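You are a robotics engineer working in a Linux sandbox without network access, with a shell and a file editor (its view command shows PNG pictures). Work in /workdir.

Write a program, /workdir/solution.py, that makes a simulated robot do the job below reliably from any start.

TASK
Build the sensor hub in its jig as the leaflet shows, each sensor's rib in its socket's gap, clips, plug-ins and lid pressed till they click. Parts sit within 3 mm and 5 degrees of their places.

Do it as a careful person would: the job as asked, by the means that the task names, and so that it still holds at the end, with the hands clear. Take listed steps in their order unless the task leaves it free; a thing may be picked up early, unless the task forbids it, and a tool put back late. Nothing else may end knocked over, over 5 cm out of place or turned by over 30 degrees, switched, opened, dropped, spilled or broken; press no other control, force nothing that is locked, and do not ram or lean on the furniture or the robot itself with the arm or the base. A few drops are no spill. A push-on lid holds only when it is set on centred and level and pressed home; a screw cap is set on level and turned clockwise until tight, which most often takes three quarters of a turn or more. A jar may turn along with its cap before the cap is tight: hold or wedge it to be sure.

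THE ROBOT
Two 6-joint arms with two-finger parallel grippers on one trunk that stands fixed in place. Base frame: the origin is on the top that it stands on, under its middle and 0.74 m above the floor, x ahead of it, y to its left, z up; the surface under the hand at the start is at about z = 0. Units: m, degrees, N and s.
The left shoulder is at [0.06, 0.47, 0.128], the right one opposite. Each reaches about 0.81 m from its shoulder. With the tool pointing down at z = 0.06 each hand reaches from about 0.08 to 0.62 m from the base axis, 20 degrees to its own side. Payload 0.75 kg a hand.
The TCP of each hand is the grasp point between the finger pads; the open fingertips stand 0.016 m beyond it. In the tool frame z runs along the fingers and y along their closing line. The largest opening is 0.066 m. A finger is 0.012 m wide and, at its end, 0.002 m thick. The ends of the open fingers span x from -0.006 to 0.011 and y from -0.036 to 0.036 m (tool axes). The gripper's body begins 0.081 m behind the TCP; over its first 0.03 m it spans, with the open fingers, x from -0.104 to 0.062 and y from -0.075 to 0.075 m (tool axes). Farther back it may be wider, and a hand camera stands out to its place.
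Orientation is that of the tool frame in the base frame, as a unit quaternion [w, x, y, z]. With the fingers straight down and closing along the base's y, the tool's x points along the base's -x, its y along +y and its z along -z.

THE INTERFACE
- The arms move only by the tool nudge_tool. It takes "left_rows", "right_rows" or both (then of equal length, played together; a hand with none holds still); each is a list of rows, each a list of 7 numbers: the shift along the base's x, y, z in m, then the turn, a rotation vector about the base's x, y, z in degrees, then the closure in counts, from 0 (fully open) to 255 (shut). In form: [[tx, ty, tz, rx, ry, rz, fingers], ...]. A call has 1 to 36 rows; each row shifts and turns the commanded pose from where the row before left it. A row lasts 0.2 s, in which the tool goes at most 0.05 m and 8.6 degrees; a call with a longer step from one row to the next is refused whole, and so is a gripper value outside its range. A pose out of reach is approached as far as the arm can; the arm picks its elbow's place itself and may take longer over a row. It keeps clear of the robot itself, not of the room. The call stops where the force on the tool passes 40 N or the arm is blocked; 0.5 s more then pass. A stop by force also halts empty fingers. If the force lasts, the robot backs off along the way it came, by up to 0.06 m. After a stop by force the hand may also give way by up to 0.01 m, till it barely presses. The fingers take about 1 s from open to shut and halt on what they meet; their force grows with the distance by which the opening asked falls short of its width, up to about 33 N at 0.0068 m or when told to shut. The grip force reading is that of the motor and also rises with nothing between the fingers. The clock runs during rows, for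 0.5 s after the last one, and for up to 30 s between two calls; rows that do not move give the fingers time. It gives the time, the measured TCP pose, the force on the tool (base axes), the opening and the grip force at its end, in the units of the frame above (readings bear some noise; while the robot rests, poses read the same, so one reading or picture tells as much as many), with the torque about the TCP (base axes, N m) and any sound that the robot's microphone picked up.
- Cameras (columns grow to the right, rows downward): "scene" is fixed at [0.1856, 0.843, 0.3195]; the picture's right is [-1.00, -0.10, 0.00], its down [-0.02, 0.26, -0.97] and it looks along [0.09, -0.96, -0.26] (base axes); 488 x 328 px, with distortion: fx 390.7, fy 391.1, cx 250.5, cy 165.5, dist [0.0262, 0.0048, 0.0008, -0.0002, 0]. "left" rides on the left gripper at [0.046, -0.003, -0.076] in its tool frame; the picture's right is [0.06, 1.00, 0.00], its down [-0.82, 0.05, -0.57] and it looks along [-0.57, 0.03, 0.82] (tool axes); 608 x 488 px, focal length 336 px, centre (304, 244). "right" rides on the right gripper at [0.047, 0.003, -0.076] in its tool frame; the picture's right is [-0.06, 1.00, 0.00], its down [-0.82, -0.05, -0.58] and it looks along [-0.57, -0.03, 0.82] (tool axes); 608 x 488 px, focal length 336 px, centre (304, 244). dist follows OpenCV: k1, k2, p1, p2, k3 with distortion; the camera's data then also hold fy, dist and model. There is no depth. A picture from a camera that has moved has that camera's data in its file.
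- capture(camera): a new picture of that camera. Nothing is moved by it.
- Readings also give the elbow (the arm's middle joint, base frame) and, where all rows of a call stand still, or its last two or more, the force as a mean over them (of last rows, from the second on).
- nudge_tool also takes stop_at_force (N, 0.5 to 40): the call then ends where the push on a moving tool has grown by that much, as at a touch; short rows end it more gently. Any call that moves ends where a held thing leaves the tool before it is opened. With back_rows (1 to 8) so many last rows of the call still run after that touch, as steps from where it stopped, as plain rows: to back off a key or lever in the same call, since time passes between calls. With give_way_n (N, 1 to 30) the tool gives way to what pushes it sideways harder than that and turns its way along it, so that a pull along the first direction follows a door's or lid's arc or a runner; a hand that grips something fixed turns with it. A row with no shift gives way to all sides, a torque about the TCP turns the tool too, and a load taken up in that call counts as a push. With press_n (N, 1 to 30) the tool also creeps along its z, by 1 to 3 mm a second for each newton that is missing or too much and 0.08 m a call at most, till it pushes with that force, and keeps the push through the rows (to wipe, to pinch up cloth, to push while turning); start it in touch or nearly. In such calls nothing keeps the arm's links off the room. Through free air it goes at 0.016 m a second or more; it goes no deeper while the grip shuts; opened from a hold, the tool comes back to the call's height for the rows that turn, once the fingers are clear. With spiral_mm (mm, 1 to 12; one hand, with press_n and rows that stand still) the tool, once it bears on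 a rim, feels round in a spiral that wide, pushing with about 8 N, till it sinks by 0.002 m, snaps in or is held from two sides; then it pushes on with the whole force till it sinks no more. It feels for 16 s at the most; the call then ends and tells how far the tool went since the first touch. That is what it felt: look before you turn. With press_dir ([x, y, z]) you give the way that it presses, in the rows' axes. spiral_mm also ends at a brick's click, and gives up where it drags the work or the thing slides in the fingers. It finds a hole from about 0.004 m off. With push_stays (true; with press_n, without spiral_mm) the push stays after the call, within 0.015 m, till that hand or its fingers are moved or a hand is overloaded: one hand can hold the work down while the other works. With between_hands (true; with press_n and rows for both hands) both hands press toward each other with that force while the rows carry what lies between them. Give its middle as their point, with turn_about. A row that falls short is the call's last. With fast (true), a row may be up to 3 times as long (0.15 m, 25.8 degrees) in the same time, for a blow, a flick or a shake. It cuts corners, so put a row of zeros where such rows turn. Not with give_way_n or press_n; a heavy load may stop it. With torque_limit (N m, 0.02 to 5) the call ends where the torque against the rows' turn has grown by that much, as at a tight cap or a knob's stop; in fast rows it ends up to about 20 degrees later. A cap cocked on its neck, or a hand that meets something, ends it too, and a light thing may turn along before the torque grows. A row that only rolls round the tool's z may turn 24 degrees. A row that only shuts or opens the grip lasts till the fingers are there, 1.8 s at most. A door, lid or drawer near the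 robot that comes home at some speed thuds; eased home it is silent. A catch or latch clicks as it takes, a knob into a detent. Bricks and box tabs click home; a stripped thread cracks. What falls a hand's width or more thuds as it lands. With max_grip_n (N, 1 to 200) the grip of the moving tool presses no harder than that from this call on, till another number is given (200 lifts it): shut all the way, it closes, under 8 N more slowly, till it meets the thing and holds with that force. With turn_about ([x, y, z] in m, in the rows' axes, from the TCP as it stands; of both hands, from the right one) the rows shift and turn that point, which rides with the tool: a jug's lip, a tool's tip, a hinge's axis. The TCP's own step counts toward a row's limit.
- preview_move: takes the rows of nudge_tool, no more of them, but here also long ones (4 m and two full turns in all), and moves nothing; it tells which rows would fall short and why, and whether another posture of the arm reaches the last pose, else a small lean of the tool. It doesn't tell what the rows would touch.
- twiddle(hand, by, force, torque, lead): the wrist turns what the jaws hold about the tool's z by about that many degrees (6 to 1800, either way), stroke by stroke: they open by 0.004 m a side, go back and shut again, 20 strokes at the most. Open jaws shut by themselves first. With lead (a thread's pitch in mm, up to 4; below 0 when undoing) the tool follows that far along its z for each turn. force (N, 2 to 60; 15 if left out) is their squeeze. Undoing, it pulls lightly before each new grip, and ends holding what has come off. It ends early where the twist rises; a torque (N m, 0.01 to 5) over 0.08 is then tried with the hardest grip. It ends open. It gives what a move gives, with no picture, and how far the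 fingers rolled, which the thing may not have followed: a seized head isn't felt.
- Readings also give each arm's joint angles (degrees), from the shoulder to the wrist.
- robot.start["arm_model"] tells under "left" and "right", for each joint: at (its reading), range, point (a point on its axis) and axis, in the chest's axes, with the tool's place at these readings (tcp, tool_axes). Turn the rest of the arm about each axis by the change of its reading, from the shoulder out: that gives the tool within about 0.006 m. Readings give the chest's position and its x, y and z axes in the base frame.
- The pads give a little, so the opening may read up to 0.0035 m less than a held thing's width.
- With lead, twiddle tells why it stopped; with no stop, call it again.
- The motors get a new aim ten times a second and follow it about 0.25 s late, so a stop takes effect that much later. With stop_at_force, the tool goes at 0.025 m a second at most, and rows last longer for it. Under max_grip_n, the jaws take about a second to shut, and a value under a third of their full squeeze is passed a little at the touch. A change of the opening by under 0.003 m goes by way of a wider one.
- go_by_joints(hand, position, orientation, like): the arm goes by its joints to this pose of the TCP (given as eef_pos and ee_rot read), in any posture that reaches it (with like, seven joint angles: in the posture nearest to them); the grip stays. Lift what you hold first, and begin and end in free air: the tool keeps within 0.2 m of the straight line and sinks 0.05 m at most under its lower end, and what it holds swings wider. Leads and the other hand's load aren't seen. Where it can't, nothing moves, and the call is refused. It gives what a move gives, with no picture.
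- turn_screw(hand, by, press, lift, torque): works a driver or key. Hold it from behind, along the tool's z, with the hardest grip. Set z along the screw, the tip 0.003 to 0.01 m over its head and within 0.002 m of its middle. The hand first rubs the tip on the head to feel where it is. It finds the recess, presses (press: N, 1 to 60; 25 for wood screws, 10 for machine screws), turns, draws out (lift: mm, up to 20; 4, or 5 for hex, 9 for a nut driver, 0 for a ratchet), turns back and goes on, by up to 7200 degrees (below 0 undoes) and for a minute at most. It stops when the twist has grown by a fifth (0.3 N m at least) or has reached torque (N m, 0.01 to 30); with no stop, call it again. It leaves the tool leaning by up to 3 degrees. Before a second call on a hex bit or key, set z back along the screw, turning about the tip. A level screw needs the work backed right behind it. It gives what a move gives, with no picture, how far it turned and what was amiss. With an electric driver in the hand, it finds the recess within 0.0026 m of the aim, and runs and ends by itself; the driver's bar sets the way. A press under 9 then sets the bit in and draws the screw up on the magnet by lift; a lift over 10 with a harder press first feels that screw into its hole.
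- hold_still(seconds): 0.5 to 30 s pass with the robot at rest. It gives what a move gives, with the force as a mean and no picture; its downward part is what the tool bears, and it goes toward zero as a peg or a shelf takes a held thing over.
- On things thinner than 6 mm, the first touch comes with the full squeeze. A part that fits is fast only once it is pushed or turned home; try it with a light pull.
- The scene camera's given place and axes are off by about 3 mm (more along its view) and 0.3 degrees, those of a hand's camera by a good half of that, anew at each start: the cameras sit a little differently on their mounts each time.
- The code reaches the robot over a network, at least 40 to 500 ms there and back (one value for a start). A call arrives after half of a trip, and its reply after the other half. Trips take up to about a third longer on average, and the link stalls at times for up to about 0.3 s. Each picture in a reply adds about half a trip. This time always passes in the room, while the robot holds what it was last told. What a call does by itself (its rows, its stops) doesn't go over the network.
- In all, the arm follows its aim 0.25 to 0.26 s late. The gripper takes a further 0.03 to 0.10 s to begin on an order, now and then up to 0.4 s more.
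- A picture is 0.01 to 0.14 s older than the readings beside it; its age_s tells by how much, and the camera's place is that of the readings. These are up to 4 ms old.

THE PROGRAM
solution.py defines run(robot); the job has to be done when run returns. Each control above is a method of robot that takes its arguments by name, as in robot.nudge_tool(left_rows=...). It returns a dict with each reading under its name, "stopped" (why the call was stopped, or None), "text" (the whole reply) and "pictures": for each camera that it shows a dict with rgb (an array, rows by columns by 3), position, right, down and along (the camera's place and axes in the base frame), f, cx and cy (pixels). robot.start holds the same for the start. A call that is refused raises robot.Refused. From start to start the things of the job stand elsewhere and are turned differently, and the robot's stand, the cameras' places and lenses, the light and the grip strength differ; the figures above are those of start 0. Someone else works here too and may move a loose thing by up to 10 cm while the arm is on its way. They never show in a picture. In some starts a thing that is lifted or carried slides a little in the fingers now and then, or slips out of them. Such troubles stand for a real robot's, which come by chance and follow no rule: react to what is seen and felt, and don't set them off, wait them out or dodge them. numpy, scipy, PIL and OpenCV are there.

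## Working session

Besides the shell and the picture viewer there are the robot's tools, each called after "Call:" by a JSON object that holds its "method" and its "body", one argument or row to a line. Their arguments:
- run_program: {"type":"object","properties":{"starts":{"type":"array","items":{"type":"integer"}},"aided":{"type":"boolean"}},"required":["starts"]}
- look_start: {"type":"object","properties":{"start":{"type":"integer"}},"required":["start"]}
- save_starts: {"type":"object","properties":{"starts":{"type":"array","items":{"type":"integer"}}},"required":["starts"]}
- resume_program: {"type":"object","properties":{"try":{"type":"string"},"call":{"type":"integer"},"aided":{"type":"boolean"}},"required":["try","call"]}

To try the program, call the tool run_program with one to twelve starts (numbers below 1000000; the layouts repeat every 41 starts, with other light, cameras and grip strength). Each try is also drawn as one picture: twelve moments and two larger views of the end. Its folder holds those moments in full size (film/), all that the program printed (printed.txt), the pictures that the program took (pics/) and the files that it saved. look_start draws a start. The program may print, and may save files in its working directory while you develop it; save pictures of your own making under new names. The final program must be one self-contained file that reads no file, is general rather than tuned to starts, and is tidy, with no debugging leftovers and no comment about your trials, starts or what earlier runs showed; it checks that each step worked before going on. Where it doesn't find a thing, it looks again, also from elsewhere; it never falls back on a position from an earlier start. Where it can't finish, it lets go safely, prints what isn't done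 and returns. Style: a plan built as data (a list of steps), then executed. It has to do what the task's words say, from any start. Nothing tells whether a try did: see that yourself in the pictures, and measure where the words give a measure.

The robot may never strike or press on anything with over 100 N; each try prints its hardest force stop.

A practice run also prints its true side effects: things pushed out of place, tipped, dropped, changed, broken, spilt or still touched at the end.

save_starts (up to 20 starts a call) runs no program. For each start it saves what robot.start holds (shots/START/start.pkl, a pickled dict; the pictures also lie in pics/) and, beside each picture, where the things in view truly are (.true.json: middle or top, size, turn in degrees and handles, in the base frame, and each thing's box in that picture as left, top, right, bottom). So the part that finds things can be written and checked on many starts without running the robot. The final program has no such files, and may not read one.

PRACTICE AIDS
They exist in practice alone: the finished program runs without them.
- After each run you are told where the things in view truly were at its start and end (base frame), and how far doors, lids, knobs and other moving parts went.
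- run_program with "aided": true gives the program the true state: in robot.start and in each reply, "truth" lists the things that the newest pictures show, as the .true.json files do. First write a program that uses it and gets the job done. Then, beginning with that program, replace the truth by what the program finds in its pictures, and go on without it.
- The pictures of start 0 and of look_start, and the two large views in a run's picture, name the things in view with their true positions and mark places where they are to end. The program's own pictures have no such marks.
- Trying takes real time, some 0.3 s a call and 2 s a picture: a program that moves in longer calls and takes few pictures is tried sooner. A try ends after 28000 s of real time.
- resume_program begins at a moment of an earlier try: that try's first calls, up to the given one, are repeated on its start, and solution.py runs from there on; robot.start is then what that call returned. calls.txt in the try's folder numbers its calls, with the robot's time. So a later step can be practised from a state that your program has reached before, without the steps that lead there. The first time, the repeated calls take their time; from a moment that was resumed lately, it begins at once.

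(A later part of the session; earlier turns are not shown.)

```bash
cd /workdir && ls src dev runs | head -150
```

```text
dev:
__pycache__
allsight.py
ba_board.py
ba_finger.py
ba_jig.py
ba_jig2.py
ba_parts.py
base0.py
base1.py
brief.py
build.py
devlog.py
e.py
ed.py
exp_rebase.py
fits.py
hand.py
held.py
held2.py
hyst.py
kin.py
kin_data.pkl
kinfit.py
kinfit2.py
layouts.py
lib.py
mont.py
offlib.py
pics.py
plot.py
refine.py
rough.py
sheet.py
stiff.py
stub.py
t.py
t1.py
t2.py
tools.py

runs:
002_start0
005_start0
006_start1
006_start2
007_start1
007_start14
007_start2
007_start3
007_start43
008_start19
008_start27
008_start29
008_start35
008_start38
008_start41
008_start5
008_start9
009_start50
009_start9
010_start19
010_start35
010_start38
011_start50
011_start9
012_start50
012_start9
013_start9
014_start19
014_start2
014_start3
014_start35
014_start38
014_start41
015_start38
016_start101
016_start105
016_start109
016_start110
016_start111
016_start83
016_start84
016_start85
016_start87
016_start91
017_start85
018_start85
019_start101
019_start117
019_start84
019_start85
019_start86
019_start87
019_start88
019_start89
019_start90
019_start92
020_start100
020_start102
020_start103
020_start104
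020_start93
020_start94
020_start95
020_start96
020_start97
020_start98
020_start99
021_start106
021_start107
021_start108
021_start112
021_start113
021_start114
021_start115
021_start116
021_start118
021_start119
021_start121
021_start122

src:
00_head.py
10_solids.py
20_models.py
30_view.py
40_arm.py
50_bench.py
55_calibrate.py
60_find.py
65_grasps.py
70_cell.py
80_skills.py
90_plan.py
```

```bash
cd /workdir && python3 dev/brief.py 021 2>&1 | head -120; cat dev/build.py; cat dev/stub.py
```

```text
== 021_start106
  plain:  sp sp sp sp bo cl cl cl cl re re fu bl se se se se li
== 021_start107
  plain:  sp sp sp sp bo cl cl cl cl re re fu bl se se se se li
== 021_start108
  plain:  sp sp sp sp bo cl cl cl cl re re fu bl se se se se li
== 021_start112
  plain:  sp sp sp sp bo cl cl cl cl re re fu bl se se2 se se li
== 021_start113
655 lid R D 0.3 34.3 [-0 -0] g33.4 SLID0.847/0.821[-0.1 3.3 0.4] | d[-0.2 0.5 2.5] p1.0 p0.8 SNAP p-0.1 => 0.856 [-0.5 -0.2 -0.5
  plain:  sp sp sp sp bo cl cl cl cl re re fu bl se se se se
== 021_start114
  plain:  sp sp sp sp bo cl cl cl cl re re fu bl se se se se li
== 021_start115
98 spacer L D 0.7 12.7 [0 -0] SETBACK the spacer is not where it was spacer L D 0.7 12.7 [0 -0] g11.6 | e[-0.1 0.3 19.6] d[0.1 0.5 0.7] => 0.846 [-0.1 0.4 0.2
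  plain:  sp sp sp bo cl cl cl cl re re fu bl se se se se li
== 021_start116
  plain:  sp sp sp sp bo cl cl cl cl re re fu bl se se se se li
== 021_start118
141 spacer L D 1.0 12.7 [-10 -10] SETBACK the spacer is not where it was spacer L D 0.7 12.7 [-0 -0] g11.7 | e[1. 0.1 19.6] d[0.3 0.4 1.2] => 0.926 [-0.0 0.3 0.1
647 block R D 0.4 14.1 [-0 -0] g12.9 SLID0.874/0.862[0.0 2.9 -0.0] | d[0.3 1.4 3.6] SNAP p-0.4 => 0.911 [-0.0 0.0 -0.1
  plain:  sp sp sp bo cl cl cl cl re re fu se se se se li
== 021_start119
700 block R D 0.6 14.1 [10 10] SETBACK the block is not where it was block R D 0.6 14.1 [10 10] g12.9 | d[0.5 1.3 5.0] p4.4 SNAP p-0.0 => 0.906 [0.0 0.1 -0.1
  plain:  sp sp sp sp bo cl cl cl cl re re fu se se se se li
== 021_start121
512 relay R D 2.0 15 [-20 -20] g13.9 SLID0.473/0.524[-0.3 -0.0 0.0] SLID0.975/0.956[-1.4 4.0 -0.0] | d[1.2 1.2 4.1] p2.9 SNAP p-0.4 => 0.918 [0.1 -0.1 -1.1
663 sensor R D 1.4 10 [-0 -0] g8.9 SLID0.796/0.678[-0.0 3.7 -0.0] | d[-0.1 0.3 3.2] p0.5 SNAP p-0.6 => 0.795 [-0.0 -1.6 -0.3
  plain:  sp sp sp sp bo cl cl cl cl re fu bl se se se li
== 021_start122
  plain:  sp sp sp sp bo cl cl cl cl re re fu bl se se se se li
import glob,sys
def build(out='/workdir/dev/lib.py'):
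    s='\n\n'.join(open(f).read() for f in sorted(glob.glob('/workdir/src/*.py')))
    open(out,'w').write(s); return s
def final():
    s=''.join(l for l in build().splitlines(True) if not l.rstrip().endswith('#dev'))
    compile(s,'solution.py','exec'); open('/workdir/solution.py','w').write(s)
if __name__=='__main__': final() if 'final' in sys.argv else build()
import os, sys
os.environ['OPENBLAS_NUM_THREADS'] = '1'
sys.path.insert(0, '/workdir/dev')
from lib import run
```

```bash
cd /workdir && python3 dev/build.py final && wc solution.py && sed -n 1,420p solution.py
```

```text
  2019  12954 100154 solution.py
"""Builds the sensor hub in its jig.

The leaflet's steps are held in PLAN.  Every part is found in the hand cameras' pictures by
fitting a solid model to its edges, is carried by whichever arm and grasp suit both its present
and its final pose (by way of a free spot on the bench where none does), is lined up by eye,
pushed home and checked before the next step begins.
"""
import functools
import itertools
import re
from collections import namedtuple

import cv2
import numpy as np
from scipy.spatial.distance import cdist
from scipy.spatial.transform import Rotation

cv2.setNumThreads(1)

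MM = 1e-3
DEG = np.pi / 180
UP = np.array([0.0, 0.0, 1.0])
DOWNWARD = np.diag([-1.0, 1.0, -1.0])


# ---------------------------------------------------------------------------- geometry

def rot_x(a):
    c, s = np.cos(a), np.sin(a)
    return np.array([[1.0, 0, 0], [0, c, -s], [0, s, c]])


def rot_y(a):
    c, s = np.cos(a), np.sin(a)
    return np.array([[c, 0, s], [0, 1.0, 0], [-s, 0, c]])


def rot_z(a):
    c, s = np.cos(a), np.sin(a)
    return np.array([[c, -s, 0], [s, c, 0], [0, 0, 1.0]])


def from_rotvec(v):
    return cv2.Rodrigues(np.asarray(v, float))[0]


def to_rotvec(R):
    return Rotation.from_matrix(R).as_rotvec()


def frame(p=(0, 0, 0), R=None):
    T = np.eye(4)
    T[:3, 3] = p
    if R is not None:
        T[:3, :3] = R
    return T


def inverse(T):
    return frame(-T[:3, :3].T @ T[:3, 3], T[:3, :3].T)


def carry(T, points):
    return np.asarray(points) @ T[:3, :3].T + T[:3, 3]


def shifted(T, by):
    return frame(T[:3, 3] + by, T[:3, :3])


def raised(T, by):
    return shifted(T, by * UP)


def nudged(T, twist):
    """T shifted by twist[:3] and turned about its own origin by twist[3:], both in outer axes."""
    return frame(T[:3, 3] + twist[:3], from_rotvec(twist[3:]) @ T[:3, :3])


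def turned(T, angle, about=None):
    """T turned about the upright through a point, by default its own origin."""
    about = T[:3, 3] if about is None else about
    return frame(about, rot_z(angle)) @ frame(-about) @ T


def twist_between(A, B):
    """The twist that nudges A onto B."""
    return np.r_[B[:3, 3] - A[:3, 3], to_rotvec(B[:3, :3] @ A[:3, :3].T)]


def angle_between(A, B):
    return np.arccos(np.clip(((A[:3, :3] * B[:3, :3]).sum() - 1) / 2, -1, 1))


def lever(r):
    """The matrix that turns a twist about a point into the same twist about that point plus r."""
    M = np.eye(6)
    M[:3, 3:] = np.cross(r, np.eye(3))
    return M


def norm(v):
    return np.linalg.norm(v, axis=-1)


def unit(v):
    v = np.asarray(v, float)
    return v / np.maximum(norm(v), 1e-12)[..., None]


def wrap(a):
    return (a + np.pi) % (2 * np.pi) - np.pi


def heading(v):
    return np.arctan2(v[1], v[0])


def tilt_of(T):
    return np.arccos(np.clip(T[2, 2], -1, 1))


def spread(xy, z, tilt, yaw):
    """Standard deviations of a twist, given in mm and degrees."""
    return np.array([xy * MM, xy * MM, z * MM, tilt * DEG, tilt * DEG, yaw * DEG])


# ---------------------------------------------------------------------------- solid models

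PAINT = {
    'bench': (0.60, 0.71, 0.80), 'white': (0.92, 0.92, 0.90), 'black': (0.14, 0.14, 0.15),
    'alloy': (0.80, 0.80, 0.80), 'grey': (0.62, 0.63, 0.64), 'brass': (0.62, 0.50, 0.22),
    'pcb': (0.16, 0.36, 0.25), 'gold': (0.85, 0.75, 0.42), 'beige': (0.78, 0.74, 0.64),
    'green': (0.22, 0.58, 0.30), 'blue': (0.18, 0.33, 0.68), 'yellow': (0.92, 0.70, 0.15),
    'red': (0.78, 0.17, 0.15), 'maroon': (0.32, 0.10, 0.13), 'brown': (0.42, 0.27, 0.18),
    'lid': (0.78, 0.79, 0.78), 'dark': (0.30, 0.30, 0.31), 'floor': (0.53, 0.54, 0.55),
    'tray': (0.33, 0.33, 0.35), 'amber': (0.90, 0.68, 0.15),
}

Solid = namedtuple('Solid', 'corners normals offsets edges paint')


def prism(low, high, z0, z1, paint, rounded=False):
    """A convex solid between two anticlockwise outlines, all in mm.

    An edge is (corner, corner, face, face, whether it shows only on the outline).
    """
    n = len(low)
    corners = np.r_[np.c_[low, np.full(n, z0)], np.c_[high, np.full(n, z1)]] * MM
    sides = unit(np.cross(np.roll(corners[:n], -1, 0) - corners[:n], corners[n:] - corners[:n]))
    normals = np.r_[sides, [-UP, UP]]
    offsets = np.r_[(sides * corners[:n]).sum(1), -z0 * MM, z1 * MM]
    edges = []
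    for i in range(n):
        j = (i + 1) % n
        edges += [(i, j, i, n, 0), (n + i, n + j, i, n + 1, 0), (j, n + j, i, j, rounded)]
    return Solid(corners, normals, offsets, np.array(edges, int), paint)


def box(xs, ys, zs, paint):
    (x0, x1), (y0, y1) = sorted(xs), sorted(ys)
    outline = [(x0, y0), (x1, y0), (x1, y1), (x0, y1)]
    return prism(outline, outline, *zs, paint)


def slab(centre, size, zs, paint):
    (x, y), (a, b) = centre, np.array(size) / 2
    return box((x - a, x + a), (y - b, y + b), zs, paint)


def disc(centre, radius, zs, paint, top_radius=None, sides=16):
    a = np.arange(sides) * 2 * np.pi / sides
    ring = np.c_[np.cos(a), np.sin(a)] * (1 + (np.pi / sides) ** 2 / 3)
    return prism(centre + radius * ring, centre + (top_radius or radius) * ring, *zs, paint, True)


def walls(centre, size, thick, zs, paint, gap=None):
    """Four walls round a rectangle; the front one may have a gap between two x offsets."""
    (x, y), (a, b) = centre, np.array(size) / 2
    front = [(-a, gap[0]), (gap[1], a)] if gap else [(-a, a)]
    return ([box((x + u, x + v), (y - b, y - b + thick), zs, paint) for u, v in front]
            + [box((x - a, x + a), (y + b - thick, y + b), zs, paint)]
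            + [box((x + s * a, x + s * (a - thick)), (y - b + thick, y + b - thick), zs, paint) for s in (-1, 1)])


def placed(solids, T):
    out = []
    for s in solids:
        normals = s.normals @ T[:3, :3].T
        out.append(s._replace(corners=carry(T, s.corners), normals=normals, offsets=s.offsets + normals @ T[:3, 3]))
    return out


Outline = namedtuple('Outline', 'points tangents faces edge along')


class Shape:
    """A union of convex solids that can be ray-traced and tells which of its edges show."""

    def __init__(self, solids, creases=True):
        self.solids, self.creases = solids, creases
        self.offsets = np.concatenate([s.offsets for s in solids])
        self.first = np.cumsum([0] + [len(s.normals) for s in solids])
        self.normals = np.concatenate([s.normals for s in solids] + [[UP]])
        self.paints = np.array([s.paint for s in solids for _ in s.normals] + ['bench'])
        self.colours = np.log([PAINT[p] for p in self.paints])
        self.ends = np.concatenate([s.corners[s.edges[:, :2]] for s in solids])
        self.sides = np.concatenate([s.edges[:, 2:4] + k for s, k in zip(solids, self.first)])
        self.rounded = np.concatenate([s.edges[:, 4] for s in solids]) > 0
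        self.middles = np.array([s.corners.mean(0) for s in solids])
        self.radii = np.array([norm(s.corners - m).max() for s, m in zip(solids, self.middles)])
        self.corners = np.concatenate([s.corners for s in solids])
        self.low, self.high = self.corners.min(0), self.corners.max(0)
        self.middle = (self.low + self.high) / 2
        self.radius = norm(self.corners - self.middle).max()
        self.probes = self.along_edges(np.arange(len(self.ends)), norm(self.ends[:, 1] - self.ends[:, 0]), 80)[0]

    def along_edges(self, edges, lengths, count):
        """That many points spread evenly over these edges: the points, their edges and how far along they lie."""
        total = np.cumsum(lengths)
        marks = (np.arange(count) + 0.5) * lengths.sum() / max(count, 1)
        k = np.searchsorted(total, marks)
        along = 0.1 + 0.8 * (total[k] - marks) / lengths[k]
        a, b = self.ends[edges[k], 0], self.ends[edges[k], 1]
        return a + along[:, None] * (b - a), edges[k], along

    def trace(self, eye, rays):
        """Distance to, and index of, the first face on each unit ray (inf and -1 for none)."""
        depth, face = np.full(len(rays), np.inf), np.full(len(rays), -1)
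        to = self.middles - eye
        near = (to @ rays.T) ** 2 >= ((to * to).sum(1) - self.radii ** 2)[:, None]
        for k in np.flatnonzero(near.any(1)):
            s, i = self.solids[k], np.flatnonzero(near[k])
            slope = s.normals @ rays[i].T + 1e-15
            t = (s.offsets - s.normals @ eye)[:, None] / slope
            entries = np.where(slope < 0, t, -np.inf)
            enter = entries.max(0)
            hit = (enter < np.where(slope > 0, t, np.inf).min(0)) & (enter < depth[i]) & (enter > 0)
            depth[i[hit]] = enter[hit]
            face[i[hit]] = entries[:, hit].argmax(0) + self.first[k]
        return depth, face

    def outline(self, eye, pitch, aside):
        """Points on the edges seen from eye, an angle of pitch apart, with the faces either side."""
        a, b = self.ends[:, 0], self.ends[:, 1]
        front = np.einsum('ijk,ik->ij', self.normals[self.sides], eye - a) > 0
        shown = np.flatnonzero(np.where(self.rounded, front[:, 0] ^ front[:, 1], front.any(1)))
        length = norm(unit(a[shown] - eye) - unit(b[shown] - eye)) / pitch
        points, edge, along = self.along_edges(shown, length, int(length.sum()))
        tangents, rays = unit(b - a)[edge], unit(points - eye)
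        across = unit(np.cross(rays, tangents)) * aside
        depth, face = self.trace(eye, np.r_[rays, unit(rays - across), unit(rays + across)])
        n = len(points)
        faces = face[n:].reshape(2, n).T
        alike = ((self.paints[faces[:, 0]] == self.paints[faces[:, 1]])
                 & ((self.normals[faces[:, 0]] * self.normals[faces[:, 1]]).sum(1) > (0.6 if self.creases else -2)))
        keep = (depth[:n] > norm(points - eye) - 0.3 * MM) & ~alike
        return Outline(points[keep], tangents[keep], faces[keep], edge[keep], along[keep])

    def shades(self, up):
        """Log colour of each face under light from above; the last is the background's."""
        return self.colours + np.log(0.68 + 0.32 * np.r_[self.normals[:-1] @ up, 1])[:, None]

    def distance(self, points):
        """About how far outside the shape each point lies."""
        return np.maximum.reduceat(self.normals[:-1] @ points.T - self.offsets[:, None], self.first[:-1]).min(0)


# ---------------------------------------------------------------------------- the kit
# Sizes in mm.  Each model stands on z = 0, with x along the hub's length and y toward its back.

STUDS = [(-56, -36), (-56, 36), (46, -36), (56, 36)]
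RELAY_SOCKETS = [(-30, 32), (30, 32)]
SENSOR_SOCKETS = [(-39, 0), (-13, 0), (13, 0), (39, 0)]
FUSE_SOCKET, BLOCK_SOCKET, HEATSINK = (18, -32), (-20, -32), (0, 32)
CORNERS = list(itertools.product((-1, 1), repeat=2))
LEDGE, FLOOR, SPACER_HEIGHT, BOARD_THICKNESS, TRAY_FLOOR = 12.8, 14.0, 13.1, 1.6, 4.0


def jig_solids():
    """The jig with the hub's base in it."""
    solids = [slab((0, 0), (221, 157.2), (0, 8), 'alloy'), slab((0, 0), (160, 102), (8, FLOOR), 'floor')]
    solids += walls((0, 0), (170, 112), 5, (8, LEDGE), 'grey') + walls((0, 0), (162.6, 104.6), 3.55, (10, 20.4), 'grey')
    for a, b in CORNERS:
        solids += [box((a * 85.1, a * 95.7), (b * 35.4, b * 66.7), (8, 11.45), 'black'),
                   box((a * 60.5, a * 85.1), (b * 56.2, b * 66.7), (8, 11.45), 'black'),
                   disc((a * 103.8, b * 71.85), 4.3, (8, 8.3), 'dark')]
    for stud in STUDS:
        solids += [disc(stud, 2, (FLOOR, 34.3), 'brass', sides=12), disc(stud, 2, (34.3, 38), 'brass', 0.9, 12)]
    return solids


def board_solids():
    top = BOARD_THICKNESS
    solids = [slab((0, 0), (133.3, 91.8), (0, top), 'pcb'), slab(HEATSINK, (22, 16), (top, 4), 'grey')]
    solids += [slab((x, HEATSINK[1]), (1.9, 16), (4, 23.6), 'grey') for x in np.linspace(-10.05, 10.05, 6)]
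    for stud in STUDS:
        solids += [disc(stud, 5.56, (1, top + 0.02), 'gold'), disc(stud, 3.4, (1, top + 0.04), 'dark')]
    solids += walls(FUSE_SOCKET, (20.9, 8), 1.5, (top, 8.1), 'black')
    solids += walls(BLOCK_SOCKET, (30.1, 19.1), 2.3, (top, 7.5), 'green')
    for socket in SENSOR_SOCKETS:
        solids += walls(socket, (25.2, 15.2), 2.3, (top, 5.2), 'beige', (2.25, 6.84))
    for socket in RELAY_SOCKETS:
        solids += walls(socket, (25.1, 20.1), 2.3, (top, 7.5), 'black')
    return solids


def spacer_solids():
    return [disc((0, 0), 6.45, (0, SPACER_HEIGHT), 'white'), disc((0, 0), 3.45, (-0.03, SPACER_HEIGHT + 0.03), 'floor')]


def clip_solids():
    return [disc((0, 0), 6.33, (0, 12.7), 'yellow'), disc((0, 0), 6.33, (12.7, 14.7), 'amber', 5.25),
            disc((0, 0), 5.25, (12.7, 14.72), 'yellow'), disc((0, 0), 2.5, (-0.03, 1), 'dark')]


def relay_solids():
    return [slab((0, 0), (19.8, 15), (0, 24), 'blue'), slab((0, 0), (12.6, 8.5), (23, 24.05), 'white')]


def fuse_solids():
    return ([slab((0, 0), (18.4, 3.7), (6.7, 16.7), 'red'), slab((0, 0), (19, 4.8), (16.7, 19), 'red')]
            + [slab((x, 0), (5.3, 1.5), (0, 6.7), 'alloy') for x in (-4.7, 4.7)])


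def block_solids():
    solids = [slab((0, 0), (25, 14.1), (0, 18), 'green')]
    for x in (-8.7, -2.9, 2.9, 8.7):
        solids += [disc((x, 0), 2, (17, 19.2), 'dark', sides=10)]
        solids += [slab((x, y), (3.8, 0.1), (9.8, 15.1), 'black') for y in (-7.05, 7.05)]
    return solids


def sensor_solids():
    return [slab((0, 0), (20, 10), (0, 12.5), 'white'), box((3, 6.1), (-4, -7.65), (0, 9.8), 'white'),
            box((-9.5, -0.5), (-0.3, 0.3), (12.5, 30.5), 'brown'), box((-8.9, -0.9), (-1.5, 1.8), (30.5, 36.4), 'black')]


def lid_solids():
    return ([slab((0, 0), (170, 112), (0, 46), 'lid'), slab((0, 0), (111, 34), (46, 64.2), 'maroon')]
            + [slab((k * 10.2, y), (3.1, 15), (45, 46.05), 'dark') for k in range(-4, 5) for y in (-36, 36)])


def tray_solids():
    return (walls((0, 0), (230, 140), 5.5, (0, 7.5), 'black') + walls((0, 0), (225.5, 135.5), 1, (7.5, 10), 'black')
            + [slab((0, 0), (224, 134), (0, TRAY_FLOOR), 'tray')])


def leaflet_solids():
    return [prism([(-212, -96), (212, -96), (212, 96), (-212, 96)], [(-212, 52), (212, 52), (212, 60), (-212, 60)],
                  0, 265, 'lid')]


def foot_solids():
    """An arm's foot."""
    plate = placed([disc((0, 0), 106, (0, 8), 'black', sides=8)], frame(R=rot_z(np.pi / 8)))
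    return plate + [disc((0, 0), 70, (0, 130), 'black')]


def mast_solids():
    return ([disc((0, 0), 52, (0, 55), 'black'), disc((-5, 0), 48, (55, 120), 'black', 32)]
            + placed([disc((0, 0), 22, (0, 400), 'black')], frame((0, 0, 0.06), rot_y(-0.3))))


# turns: in how many turns about its upright it is the same.  rests: the ways in which it may lie, in degrees about x and y.
Kind = namedtuple('Kind', 'solids count turns rests', defaults=[1, 1, []])
KINDS = {
    'jig': Kind(jig_solids), 'mast': Kind(mast_solids), 'leaflet': Kind(leaflet_solids), 'foot': Kind(foot_solids),
    'tray': Kind(tray_solids, 2, 2), 'board': Kind(board_solids), 'lid': Kind(lid_solids, 1, 2),
    'spacer': Kind(spacer_solids, 4, 12, [(0, 0), (90, 0)]),
    'clip': Kind(clip_solids, 4, 12, [(0, 0), (90, 0)]),
    'relay': Kind(relay_solids, 2, 2, [(0, 0), (90, 0), (0, 90)]),
    'fuse': Kind(fuse_solids, 1, 2, [(88, 0), (120, 0), (60, 0), (25, 0), (0, 0), (0, 90), (180, 0)]),
    'block': Kind(block_solids, 1, 2, [(0, 0), (90, 0), (0, 90), (180, 0)]),
    'sensor': Kind(sensor_solids, 4, 1, [(0, 0), (90, -10), (-90, 0), (0, 90), (0, -90)]),
}
# Only the hole in a clip's foot, or the label on a relay's head, tells their ends apart: which end, and the mark's tone there.
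MARKS = {'clip': (-1, (-1, 0, 0)), 'relay': (1, (0, 1, 0))}
SHAPES = {name: Shape(kind.solids(), creases=name != 'tray') for name, kind in KINDS.items()}
SMALL = [name for name, kind in KINDS.items() if kind.rests]

# Each finger is a wedge: rows of z, lowest x, highest x, inner y and outer y (tool axes, y from its pad).
FINGER = np.array([(-35, -19.5, 19.6, 4.7, 20), (16.5, -1.8, 8.1, 0, 1.9)])
FINGERTIP = np.array([3.1, 0, 16.5]) * MM
HAND_BODY = [((-24, 24), (-75, 75), (-105, -55)), ((40, 62), (-10, 10), (-95, -70)), ((-108, -20), (-22, 22), (-140, -85))]
WIDEST = 0.066


def finger_solids(opening):
    def outline(row, side):
        _, x0, x1, y0, y1 = row
        return [(x, side * (y + opening / 2 / MM)) for x, y in [(x0, y0), (x1, y0), (x1, y1), (x0, y1)][::side]]
    return [prism(outline(FINGER[0], side), outline(FINGER[1], side), *FINGER[:, 0], 'black') for side in (-1, 1)]


def knuckle_solids(opening):
    return [box((-22, 25), side * (opening / 2 / MM + np.array([6, 60])), (-66, -40), 'black') for side in (-1, 1)]


def hand_points():
    """Points on the shut hand, how each moves along y with the opening, and the room that each needs."""
    points = []
    for z in (16.5, 14, 11, 7, 2, -4, -11, -19, -28, -40):
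        x0, x1, y0, y1 = FINGER[1, 1:] + (FINGER[0, 1:] - FINGER[1, 1:]) * (16.5 - z) / 51.5
        for x, y in itertools.product(np.linspace(x0, x1, 5), np.linspace(y0, y1, 2 if z > 5 else 3)):
            points += [(x, side * y, z, side / 2, 0.06 * (16.5 - z)) for side in (-1, 1)]
    for x, y, side in itertools.product((-22, 0, 25), (6, 22, 38), (-1, 1)):
        points.append((x, side * y, -42, side / 2, 5))
    for spans in HAND_BODY:
        grid = itertools.product(*(np.linspace(a, b, 2 + (b - a) // 25) for a, b in spans))
        points += [(*point, 0, 8) for point in grid]
    points += [(0, 0, z, 0, 50) for z in (-130, -165, -200)]
    points = np.array(points)
    return points[:, :3] * MM, np.outer(points[:, 3], (0, 1, 0)), points[:, 4] * MM


HAND_POINTS, HAND_SLIDES, HAND_ROOM = hand_points()


# ---------------------------------------------------------------------------- pictures
```

```bash
cd /workdir && sed -n 420,860p solution.py
```

```text
# ---------------------------------------------------------------------------- pictures

# Rows: brightness, red against blue, green against magenta.  Hue counts for more, as shadows spare it.
TONES = np.array([[1 / 3, 1 / 3, 1 / 3], [0.9, 0, -0.9], [-0.5, 1, -0.5]], np.float32)
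BENCH_TONE = TONES @ np.log(PAINT['bench'])
SHADOW_REACH = 0.14     # this near to its camera, the hand's shadow may turn a weak contrast round


def camera_pose(picture):
    u, _, v = np.linalg.svd(np.c_[picture['right'], picture['down'], picture['along']])
    return frame(picture['position'], u @ v)


class View:
    """A hand camera's picture, taken at the joint angles q, with the best known pose of that camera."""

    def __init__(self, picture, arm, q, opening):
        self.picture, self.arm, self.q, self.opening = picture, arm, q, opening
        self.rgb = picture['rgb']
        self.f = picture['f']
        self.centre = np.array([picture['cx'], picture['cy']]) - 0.5
        self.refresh()

    def refresh(self):
        """Takes over what is now known of the arm; clear marks the pixels that no finger hides."""
        self.tool = self.arm.pose_at(self.q)
        self.pose = self.tool @ self.arm.mount
        hidden = np.ones(self.rgb.shape[:2], np.uint8)
        hidden[1:-1, 1:-1] = 0
        for solid in finger_solids(self.opening) + knuckle_solids(self.opening):
            pixels = self.project(carry(self.tool, solid.corners))
            cv2.fillConvexPoly(hidden, cv2.convexHull(np.round(pixels).astype(np.int32)), 1)
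        self.clear = 1 - cv2.dilate(hidden, np.ones((5, 5), np.uint8))

    @property
    @functools.lru_cache(10)
    def smooth(self):
        return cv2.GaussianBlur(self.rgb.astype(np.float32), (0, 0), 0.7) + 8

    @property
    def eye(self):
        return self.pose[:3, 3]

    def project(self, points):
        local = (points - self.eye) @ self.pose[:3, :3]
        return self.f * local[..., :2] / np.maximum(local[..., 2:], 0.012) + self.centre

    def rays(self, pixels):
        flat = (np.asarray(pixels, float) - self.centre) / self.f
        return unit(np.concatenate([flat, np.ones_like(flat[..., :1])], -1)) @ self.pose[:3, :3].T

    def on_level(self, pixels, z):
        rays = self.rays(pixels)
        return self.eye + rays * (z - self.eye[2]) / np.minimum(rays[..., 2:], -1e-3)

    def shows(self, pixels):
        h, w = self.clear.shape
        u, v = np.clip(np.round(pixels), 0, (w - 1, h - 1)).astype(int).T
        return self.clear[v, u].T > 0

    def tones(self, blur):
        return cv2.transform(cv2.log(cv2.GaussianBlur(self.smooth, (0, 0), blur)), TONES)

    def share(self, shape, T):
        """How much of the shape lies in the clear part of the picture."""
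        return self.shows(self.project(carry(T, shape.probes))).mean()


def cast_rays(things, eye, rays):
    """How far each ray runs till it meets one of the things, and the tone and the normal's rise there."""
    depth = np.full(len(rays), np.inf)
    tone, rise = np.tile(BENCH_TONE, (len(rays), 1)), np.ones(len(rays))
    for thing in things:
        shape, T = thing.shape, thing.pose
        to = carry(T, shape.middle) - eye
        near = np.flatnonzero((rays @ to) ** 2 >= to @ to - shape.radius ** 2)
        if len(near):
            d, face = shape.trace(carry(inverse(T), eye), rays[near] @ T[:3, :3])
            nearer = d < depth[near]
            hit, face = near[nearer], face[nearer]
            depth[hit], tone[hit], rise[hit] = d[nearer], shape.shades(T[2, :3])[face] @ TONES.T, shape.normals[face] @ T[2, :3]
    return depth, tone, rise


def sample(image, pixels):
    """The image at an n x m array of pixel positions."""
    return cv2.remap(image, np.ascontiguousarray(pixels, np.float32), None, cv2.INTER_LINEAR,
                     borderMode=cv2.BORDER_REPLICATE)


class Edges:
    """The edges that a shape at about the pose T shows in one view."""

    def __init__(self, view, shape, T, pitch, scene=(), whole=False):
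        self.view = view
        outline = shape.outline(carry(inverse(T), view.eye), pitch / view.f, 1.3 / view.f)
        points = carry(T, outline.points)
        rays = unit(points - view.eye)
        keep = view.shows(view.project(points)) | whole
        keep[keep] = cast_rays(scene, view.eye, rays[keep])[0] > norm(points[keep] - view.eye) - 1.5 * MM
        self.outline = Outline(*(column[keep] for column in outline))
        self.across = unit(np.cross(rays[keep], self.outline.tangents @ T[:3, :3].T))
        self.sides = (shape.shades(T[2, :3]) @ TONES.T)[self.outline.faces]
        point, side = np.nonzero(self.outline.faces < 0)
        beside = unit(rays[keep][point] + (2 * side[:, None] - 1) * self.across[point] * 1.3 / view.f)
        self.sides[point, side] = cast_rays(scene, view.eye, beside)[1]
        step = self.sides[:, 1] - self.sides[:, 0]
        self.contrast = unit(step)
        self.shadowed = (norm(step) < 0.7) & (norm(points[keep] - view.eye) < SHADOW_REACH)

    def __len__(self):
        return len(self.contrast)

    def project(self, T):
        """Pixels, and unit normals in the picture, of the edge points."""
        points = carry(T, self.outline.points)
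        pixels = self.view.project(points)
        along = unit(self.view.project(points + 1e-4 * self.outline.tangents @ T[:3, :3].T) - pixels)
        return pixels, along[:, ::-1] * (-1, 1)

    def match(self, T, reach):
        """Finds the likeliest picture edge within reach pixels of each model edge point."""
        pixels, self.normals = self.project(T)
        steps = np.arange(-np.ceil(reach) - 2, np.ceil(reach) + 2.1)
        line = pixels[:, None] + steps[:, None] * self.normals[:, None]
        along = (self.normals[:, ::-1] * (1, -1))[:, None]
        profile = sum(sample(self.view.smooth, line + k * along) for k in (-1.5, 0, 1.5))
        slope = ((profile[:, 2:] - profile[:, :-2]) / (2 * profile.mean(1, keepdims=True))) @ TONES.T
        agreed = np.einsum('ntc,nc->nt', slope, self.contrast)
        strength = 0.5 * (norm(slope) + np.where(self.shadowed[:, None], np.abs(agreed), agreed))
        before, here, after = strength[:, :-2], strength[:, 1:-1], strength[:, 2:]
        steps = steps[2:-2]
        merit = np.where((here > before) & (here >= after), np.sqrt(np.abs(here)), 0) * np.exp(-(steps / reach) ** 2)
        pick = np.arange(len(pixels)), merit.argmax(1)
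        a, b, c = before[pick], here[pick], after[pick]
        offset = steps[pick[1]] + np.clip(0.5 * (a - c) / np.minimum(a - 2 * b + c, -1e-9), -0.5, 0.5)
        self.found = pixels + offset[:, None] * self.normals
        self.seen = self.view.shows(pixels) & self.view.shows(self.found)
        self.weight = np.clip((b - 0.008) / 0.03, 0, 1) * (merit[pick] > 0) * self.seen

    def misses(self, T):
        """Pixels from each model edge to its match, and their derivative by a twist of T."""
        R = self.view.pose[:3, :3]
        arms = self.outline.points @ T[:3, :3].T
        local = (arms + T[:3, 3] - self.view.eye) @ R
        flat = local[:, :2] / local[:, 2:]
        miss = ((self.found - self.view.centre - self.view.f * flat) * self.normals).sum(1)
        push = np.c_[self.normals, -(self.normals * flat).sum(1)] @ R.T * (self.view.f / local[:, 2:])
        return miss, np.c_[push, np.cross(arms, push)]


class Fit(namedtuple('Fit', 'pose score crosswise count information')):
    """score is the share of the count of edge points that the pictures bear out; crosswise is that of the level ones."""

    @property
    def merit(self):
        return self.count * (self.score - 0.45)


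def fit(views, shape, T, doubt, reaches=(6, 3, 2), pitch=4, prior=None, scene=(), axes=np.eye(3)):
    """Refines the pose T of a shape on the edges of the views; doubt is the prior's spread in the given axes."""
    prior = T if prior is None else prior
    stiffness = np.kron(np.eye(2), axes) / doubt ** 2 @ np.kron(np.eye(2), axes.T)
    for reach in reaches:
        sets = [e for e in (Edges(view, shape, T, pitch, scene) for view in views) if len(e) > 5]
        if not sets:
            return Fit(T, 0.0, 0.0, 0, np.zeros((6, 6)))
        for _ in range(2):
            for edges in sets:
                edges.match(T, reach)
            trust = np.concatenate([edges.weight for edges in sets])
            for scale in (0.6, 0.4, 0.3):
                miss, slope = (np.concatenate(x) for x in zip(*(edges.misses(T) for edges in sets)))
                weight = trust / (1 + (miss / (scale * reach)) ** 2) ** 2
                information = (slope.T * weight) @ slope
                pull = slope.T @ (weight * miss) + stiffness @ twist_between(T, prior)
                T = nudged(T, np.linalg.solve(information + stiffness, pull))
    seen = np.concatenate([edges.seen for edges in sets])
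    level = np.concatenate([edges.normals[:, 1] for edges in sets]) ** 2
    borne = trust * np.exp(-0.5 * miss ** 2)
    return Fit(T, borne.sum() / max(seen.sum(), 1), borne @ level / max(seen @ level, 1), seen.sum(), information)


def search(views, shape, guesses, radius, step, points=120, scene=(), plane=np.eye(3)[:2]):
    """Slides each guessed pose up to radius each way in a plane: (score, pose) for each, best first."""
    steps = np.arange(-round(radius / step), round(radius / step) + 1) * step
    shifts = np.stack(np.meshgrid(steps, steps), -1).reshape(-1, 2) @ plane
    agreed, seen = np.zeros((2, len(guesses), len(shifts)))
    for view in views:
        distance = norm(carry(guesses[0], shape.middle) - view.eye)
        blur = max(1.2, view.f * step / distance)
        tones = np.dstack([view.tones(0.6 * blur), view.clear])
        R = view.pose[:3, :3]
        moves = (shifts @ R).astype(np.float32)
        for k, T in enumerate(guesses):
            edges = Edges(view, shape, T, max(2.0, 10 * view.f * shape.radius / distance / points), scene, whole=True)
            if not len(edges):
                continue
            some = slice(None, None, 1 + len(edges) // (2 * points))
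            sides = []
            for side in (-0.7, 0.7):
                beside = carry(T, edges.outline.points[some]) + side * blur * distance / view.f * edges.across[some]
                local = ((beside - view.eye) @ R).astype(np.float32)[:, None] + moves
                flat = local[..., :2] / np.maximum(local[..., 2:], 0.01)
                sides.append(sample(tones, flat * view.f + view.centre.astype(np.float32)))
            clear = sides[0][..., 3] * sides[1][..., 3]
            match = ((sides[1] - sides[0])[..., :3] @ edges.contrast[some, :, None].astype(np.float32))[..., 0]
            match = np.where(edges.shadowed[some, None], np.maximum(match, -0.7 * match), match)
            agreed[k] += (clear * match / (np.abs(match) + 0.15)).mean(0)
            seen[k] += clear.mean(0)
    scores = agreed / (seen + 0.3)
    return sorted(((s.max(), shifted(T, shifts[s.argmax()])) for s, T in zip(scores, guesses)), key=lambda r: -r[0])


# ---------------------------------------------------------------------------- arms

UPPER_ARM, FOREARM, HAND = 0.30594, 0.30, 0.1997
JOINT_ZEROS = np.array([0, 11.21, -11.18, 0, 0, 0]) * DEG
JOINT_RANGE = np.array([(-170, -60, 12, -150, 12, -168), (170, 79, 150, 150, 120, 168)]) * DEG
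SLACK = np.array([0.16, 0.75, 0.26, 0.12, 0.04, 0.2]) * DEG   # how far a joint trails its aim, by friction
STIFFNESS = np.array([43.0, 265, 227, 78, 37, 10.4])            # N m per radian
SAG = 0.6 / STIFFNESS                                           # radians per N m of the arm's own weight

# How far the readings may be off: joint zeros, sag under weight, the tool's frame and the stand's.
ERROR_SPREAD = np.r_[np.full(6, 3 * DEG), np.full(6, 0.7 * DEG), spread(3, 3, 1, 1), spread(3, 3, 1, 1)]


class Setback(Exception):
    """Something didn't go as it should; the step is begun anew."""


class Impasse(Exception):
    """The job can't be finished."""


def hover(T):
    """The tool's pose for a close look before a grasp at the pose T."""
    return raised(T, 0.02) @ frame((0, 0, -0.02))


class Arm:
    """One arm with its gripper and camera.  Poses are best guesses of the truth; joint angles are as read."""

    def __init__(self, robot, side, sounds):
        self.robot, self.side = robot, side
        self.shoulder = np.add(robot.start['arm_model'][side]['point'][1], robot.start['chest position'])
        self.inward = -np.sign(self.shoulder[1])
        self.signs = np.array([self.inward, 1, 1, self.inward, 1, self.inward])
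        self.set_error(np.zeros(len(ERROR_SPREAD)))
        self.sounds = sounds
        self.read(robot.start)
        self.aim = self.q
        self.closure = 0.0
        self.balked = False                    # whether the last path was stopped short
        self.held = None                       # the part in the fingers
        self.hold = self.first_hold = None     # its pose in the tool's frame, now and as it was grasped
        self.tried = []                        # the tool's pose for each grasp so far: a second try had better differ
        self.given_mount = inverse(self.chain(self.q)[2]) @ camera_pose(robot.start['pictures'][side])
        self.mount = self.given_mount

    def set_error(self, error):
        self.error = error
        self.tool_error = nudged(np.eye(4), error[12:18])
        self.stand_error = nudged(frame(self.shoulder), error[18:]) @ frame(-self.shoulder)

    def listen(self, reply):
        """Notes each catch that is heard: 1 as it takes, -1 as it lets go."""
        heard = ' '.join(line for line in reply['text'].splitlines() if line.startswith('heard'))
        self.sounds += [-1 if sound == 'pop' else 1 for sound in re.findall('snap|click|pop', heard)]

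    def read(self, reply):
        """Takes in a reply.  The joint angles come rounded, so they are refined by the tool's pose."""
        self.reply = reply
        self.listen(reply)
        self.opening = reply[self.side + '_opening']
        q = self.signs * np.delete(reply[self.side + '_joint angles'], 2) * DEG + JOINT_ZEROS
        tool = frame(reply[self.side + '_eef_pos'], Rotation.from_quat(np.roll(reply[self.side + '_ee_rot'], -1)).as_matrix())
        J, weight = self.jacobian(q), np.repeat([100, 0.3], 3)
        self.q = q + np.linalg.solve(J.T * weight @ J + np.eye(6), J.T * weight @ twist_between(self.chain(q)[2], tool))

    def chain(self, q):
        """A point on each joint's axis, those axes, and the tool's pose."""
        upper = rot_z(q[0]) @ rot_y(q[1])
        fore = upper @ rot_y(q[2]) @ rot_z(q[3])
        tool = fore @ rot_y(q[4]) @ rot_z(q[5])
        elbow = self.shoulder + UPPER_ARM * upper[:, 2]
        wrist = elbow + FOREARM * fore[:, 2]
        return (np.array([self.shoulder, self.shoulder, elbow, wrist, wrist, wrist]),
                np.array([UP, upper[:, 1], upper[:, 1], fore[:, 2], fore[:, 1], tool[:, 2]]),
                frame(wrist + HAND * tool[:, 2], tool))

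    def jacobian(self, q):
        pivots, axes, tool = self.chain(q)
        return np.r_[np.cross(axes, tool[:3, 3] - pivots).T, axes.T]

    def weight(self, q):
        """The torque of the arm's own weight about each joint."""
        pivots, axes, tool = self.chain(q)
        links = [(7.8, pivots[1:3].mean(0), 1), (7.4, pivots[2:4].mean(0), 2), (7.8, carry(tool, (-0.005, 0, -0.12)), 5)]
        levers = sum(newtons * (middle - pivots) * (np.arange(6) <= last)[:, None] for newtons, middle, last in links)
        return axes[:, 1] * levers[:, 0] - axes[:, 0] * levers[:, 1]

    def bend(self, q):
        return self.error[:6] + self.error[6:12] * self.weight(q)

    def pose_at(self, q):
        return self.stand_error @ self.chain(q + self.bend(q))[2] @ self.tool_error

    @property
    def pose(self):
        return self.pose_at(self.q)

    def error_slopes(self, q):
        """The tool's twist for each entry of the error."""
        J, T, zero = self.jacobian(q + self.bend(q)), self.pose_at(q), np.zeros((3, 3))
        return np.c_[J, J * self.weight(q), np.block([[T[:3, :3], zero], [zero, T[:3, :3]]]),
                     lever(T[:3, 3] - self.shoulder)]

    def joints_for(self, T):
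        """The joint angles for a tool pose, and whether they reach it; if not, they come near."""
        T = inverse(self.stand_error) @ T @ inverse(self.tool_error)
        wrist = T[:3, 3] - HAND * T[:3, 2] - self.shoulder
        elbow = np.arccos(np.clip((wrist @ wrist - UPPER_ARM ** 2 - FOREARM ** 2) / (2 * UPPER_ARM * FOREARM), -1, 1))
        stretched = elbow < JOINT_RANGE[0, 2]
        elbow = max(elbow, JOINT_RANGE[0, 2])
        lift = (np.arctan2(norm(wrist[:2]), wrist[2])
                - np.arctan2(FOREARM * np.sin(elbow), UPPER_ARM + FOREARM * np.cos(elbow)))
        M = (rot_z(heading(wrist)) @ rot_y(lift + elbow)).T @ T[:3, :3]
        true = np.array([heading(wrist), lift, elbow, heading(M[:, 2]), tilt_of(M), np.arctan2(M[2, 1], -M[2, 0])])
        q = true - self.bend(true - self.bend(true))
        q[5] = wrap(q[5])
        within = np.clip(q, *JOINT_RANGE)
        return within, not stretched and (within == q).all()

    def rows(self, aims, split=True):
        rows, poses = [], [self.chain(q - SAG * self.weight(q))[2] for q in [self.aim, *aims]]
        for step in map(twist_between, poses, poses[1:]):
            n = 1 + split * int(max(norm(step[:3]) / 0.045, norm(step[3:]) / (8.4 * DEG)))
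            rows += [np.r_[step[:3] / n, step[3:] / n / DEG, self.closure].tolist()] * n
        return rows

    def send(self, aims):
        """Leads the joints' aim through these angles; tells whether that ran to its end."""
        rows = self.rows(aims)
        self.aim = aims[-1]
        for first in range(0, len(rows), 36):
            self.read(self.robot.nudge_tool(**{self.side + '_rows': rows[first:first + 36]}))
            if self.reply['stopped']:
                self.aim = self.q
                return False
        return True

    def follow(self, path, rest=1):
        """Goes through these joint angles, leading each joint by its slack; gives where it should end."""
        aims, aim, last = [], self.aim, self.q
        for q in path:
            moving = np.abs(q - last) > 0.02 * DEG
            aim = np.where(moving, q + np.sign(q - last) * SLACK, aim)
            last = np.where(moving, q, last)
            aims.append(aim)
        self.balked = not self.send(aims + [aim] * rest)
        if self.balked:
            raise Setback(self.reply['stopped'])
        return last

    def glide(self, path, rest=1):
        """Follows a path in free air.  The motors scatter, so a small miss counts only partly as an error of the aim."""
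        end = self.follow(path, rest)
        self.aim = self.aim + self.q - end - 0.6 * np.clip(self.q - end, -0.25 * DEG, 0.25 * DEG)

    def allows(self, T, opening=None):
        """Whether the robot, which keeps clear of its own feet and mast, lets the hand come down to the pose T.

        The other arm doesn't count, as it can be moved away.
        """
        if norm((T[:3, 3] - self.shoulder)[:2]) > 0.28 and norm(T[:2, 3]) > 0.22:
            return True
        if opening and abs(self.opening - opening) > 4 * MM:
            self.open_to(opening)
        stops = [self.joints_for(P)[0] for P in (self.aloft(hover(T), 0.1), self.aloft(hover(T), 0.02), hover(T), T)]
        stops[-1] += SLACK * (0, 1, 1.5, 0, 0, 0)
        rows = self.rows(self.swing(self.q, stops[0])[::-2][::-1] + stops[1:], split=False)
        text = self.robot.preview_move(**{self.side + '_rows': rows})['text']
        short = re.search(r'fall short: ([^(]*)', text)
        return not short or 'the other arm' in text or all(int(row) < len(rows) - 1 for row in re.findall(r'\d+', short[1]))

    def aloft(self, T, by):
        """The pose T raised by that much and, if it is close to the arm's own foot, drawn away from that."""
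        out = (T[:3, 3] - self.shoulder) * (1, 1, 0)
        return shifted(T, by * UP + unit(out) * np.clip(0.18 - norm(out), 0, 1.5 * by))

    def line(self, A, B, step=0.012):
        """Joint angles along the straight way between two tool poses."""
        twist = twist_between(A, B)
        n = int(norm(twist[:3]) / step + norm(twist[3:]) / (6 * DEG)) + 1
        return [self.joints_for(nudged(A, twist * (k + 1) / n))[0] for k in range(n)]

    def swing(self, start, end):
        """Joint angles between two postures, with the tool's height changing evenly."""
        A, B = self.pose_at(start), self.pose_at(end)
        n = int(max(norm(B[:3, 3] - A[:3, 3]) / 0.025, norm(end - start) / (8 * DEG))) + 1
        path = []
        for t in np.arange(1, n) / n:
            T = self.pose_at(start + t * (end - start))
            T[2, 3] = A[2, 3] + t * (B[2, 3] - A[2, 3])
            path.append(self.joints_for(T)[0])
        return path + [end]

    def miss(self, T, point=FINGERTIP):
        """How far a point of the tool is from where it would be at the pose T."""
        return carry(T, point) - carry(self.pose, point)

    def go(self, T, step=0.012):
        self.glide(self.line(self.pose, T, step))

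    def inch(self, T, point, rows=2):
        """A short path to the pose T.  The heavy joints aren't stirred for a trifle: the wrist puts the point right."""
        step = self.joints_for(T)[0] - self.q
        trifle = np.where(step * (self.aim - self.q) < 0, 0.25, 0.08) * DEG
        idle = (np.abs(step) < trifle) & (np.arange(6) < 3)
        J = (lever(T[:3, :3] @ point) @ self.jacobian(self.q + self.bend(self.q)))[[0, 1, 5]]
        step[3:] += np.linalg.solve(J[:, 3:], J[:, idle] @ step[idle])
        return np.linspace(self.q, self.q + step * ~idle, rows + 1)[1:]

    def home_in(self, T, within, point=FINGERTIP, tries=4):
        """Inches to the pose T till a point of the tool is that near to it sideways, and about as high."""
        for _ in range(tries):
            miss = self.miss(T, point)
            if norm(miss[:2]) < within and abs(miss[2]) < 2 * MM and angle_between(self.pose, T) < DEG:
                return
            self.glide(self.inch(T, point))

    def descent(self, T, point):
        """A slow way down to the pose T that makes good any sideways miss first."""
        drop = -self.miss(T, point)[2]
        return [self.inch(raised(T, above), point)[-1] for above in np.arange(0, max(drop - MM, MM), 2.5 * MM)[::-1]]

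    def sink(self, T, point=FINGERTIP):
        """Comes down to the pose T through free air, in stages, as the first takes up the joints' slack."""
        for above in (4 * MM, 0, 0):
            if -self.miss(T, point)[2] > above + 0.7 * MM:
```

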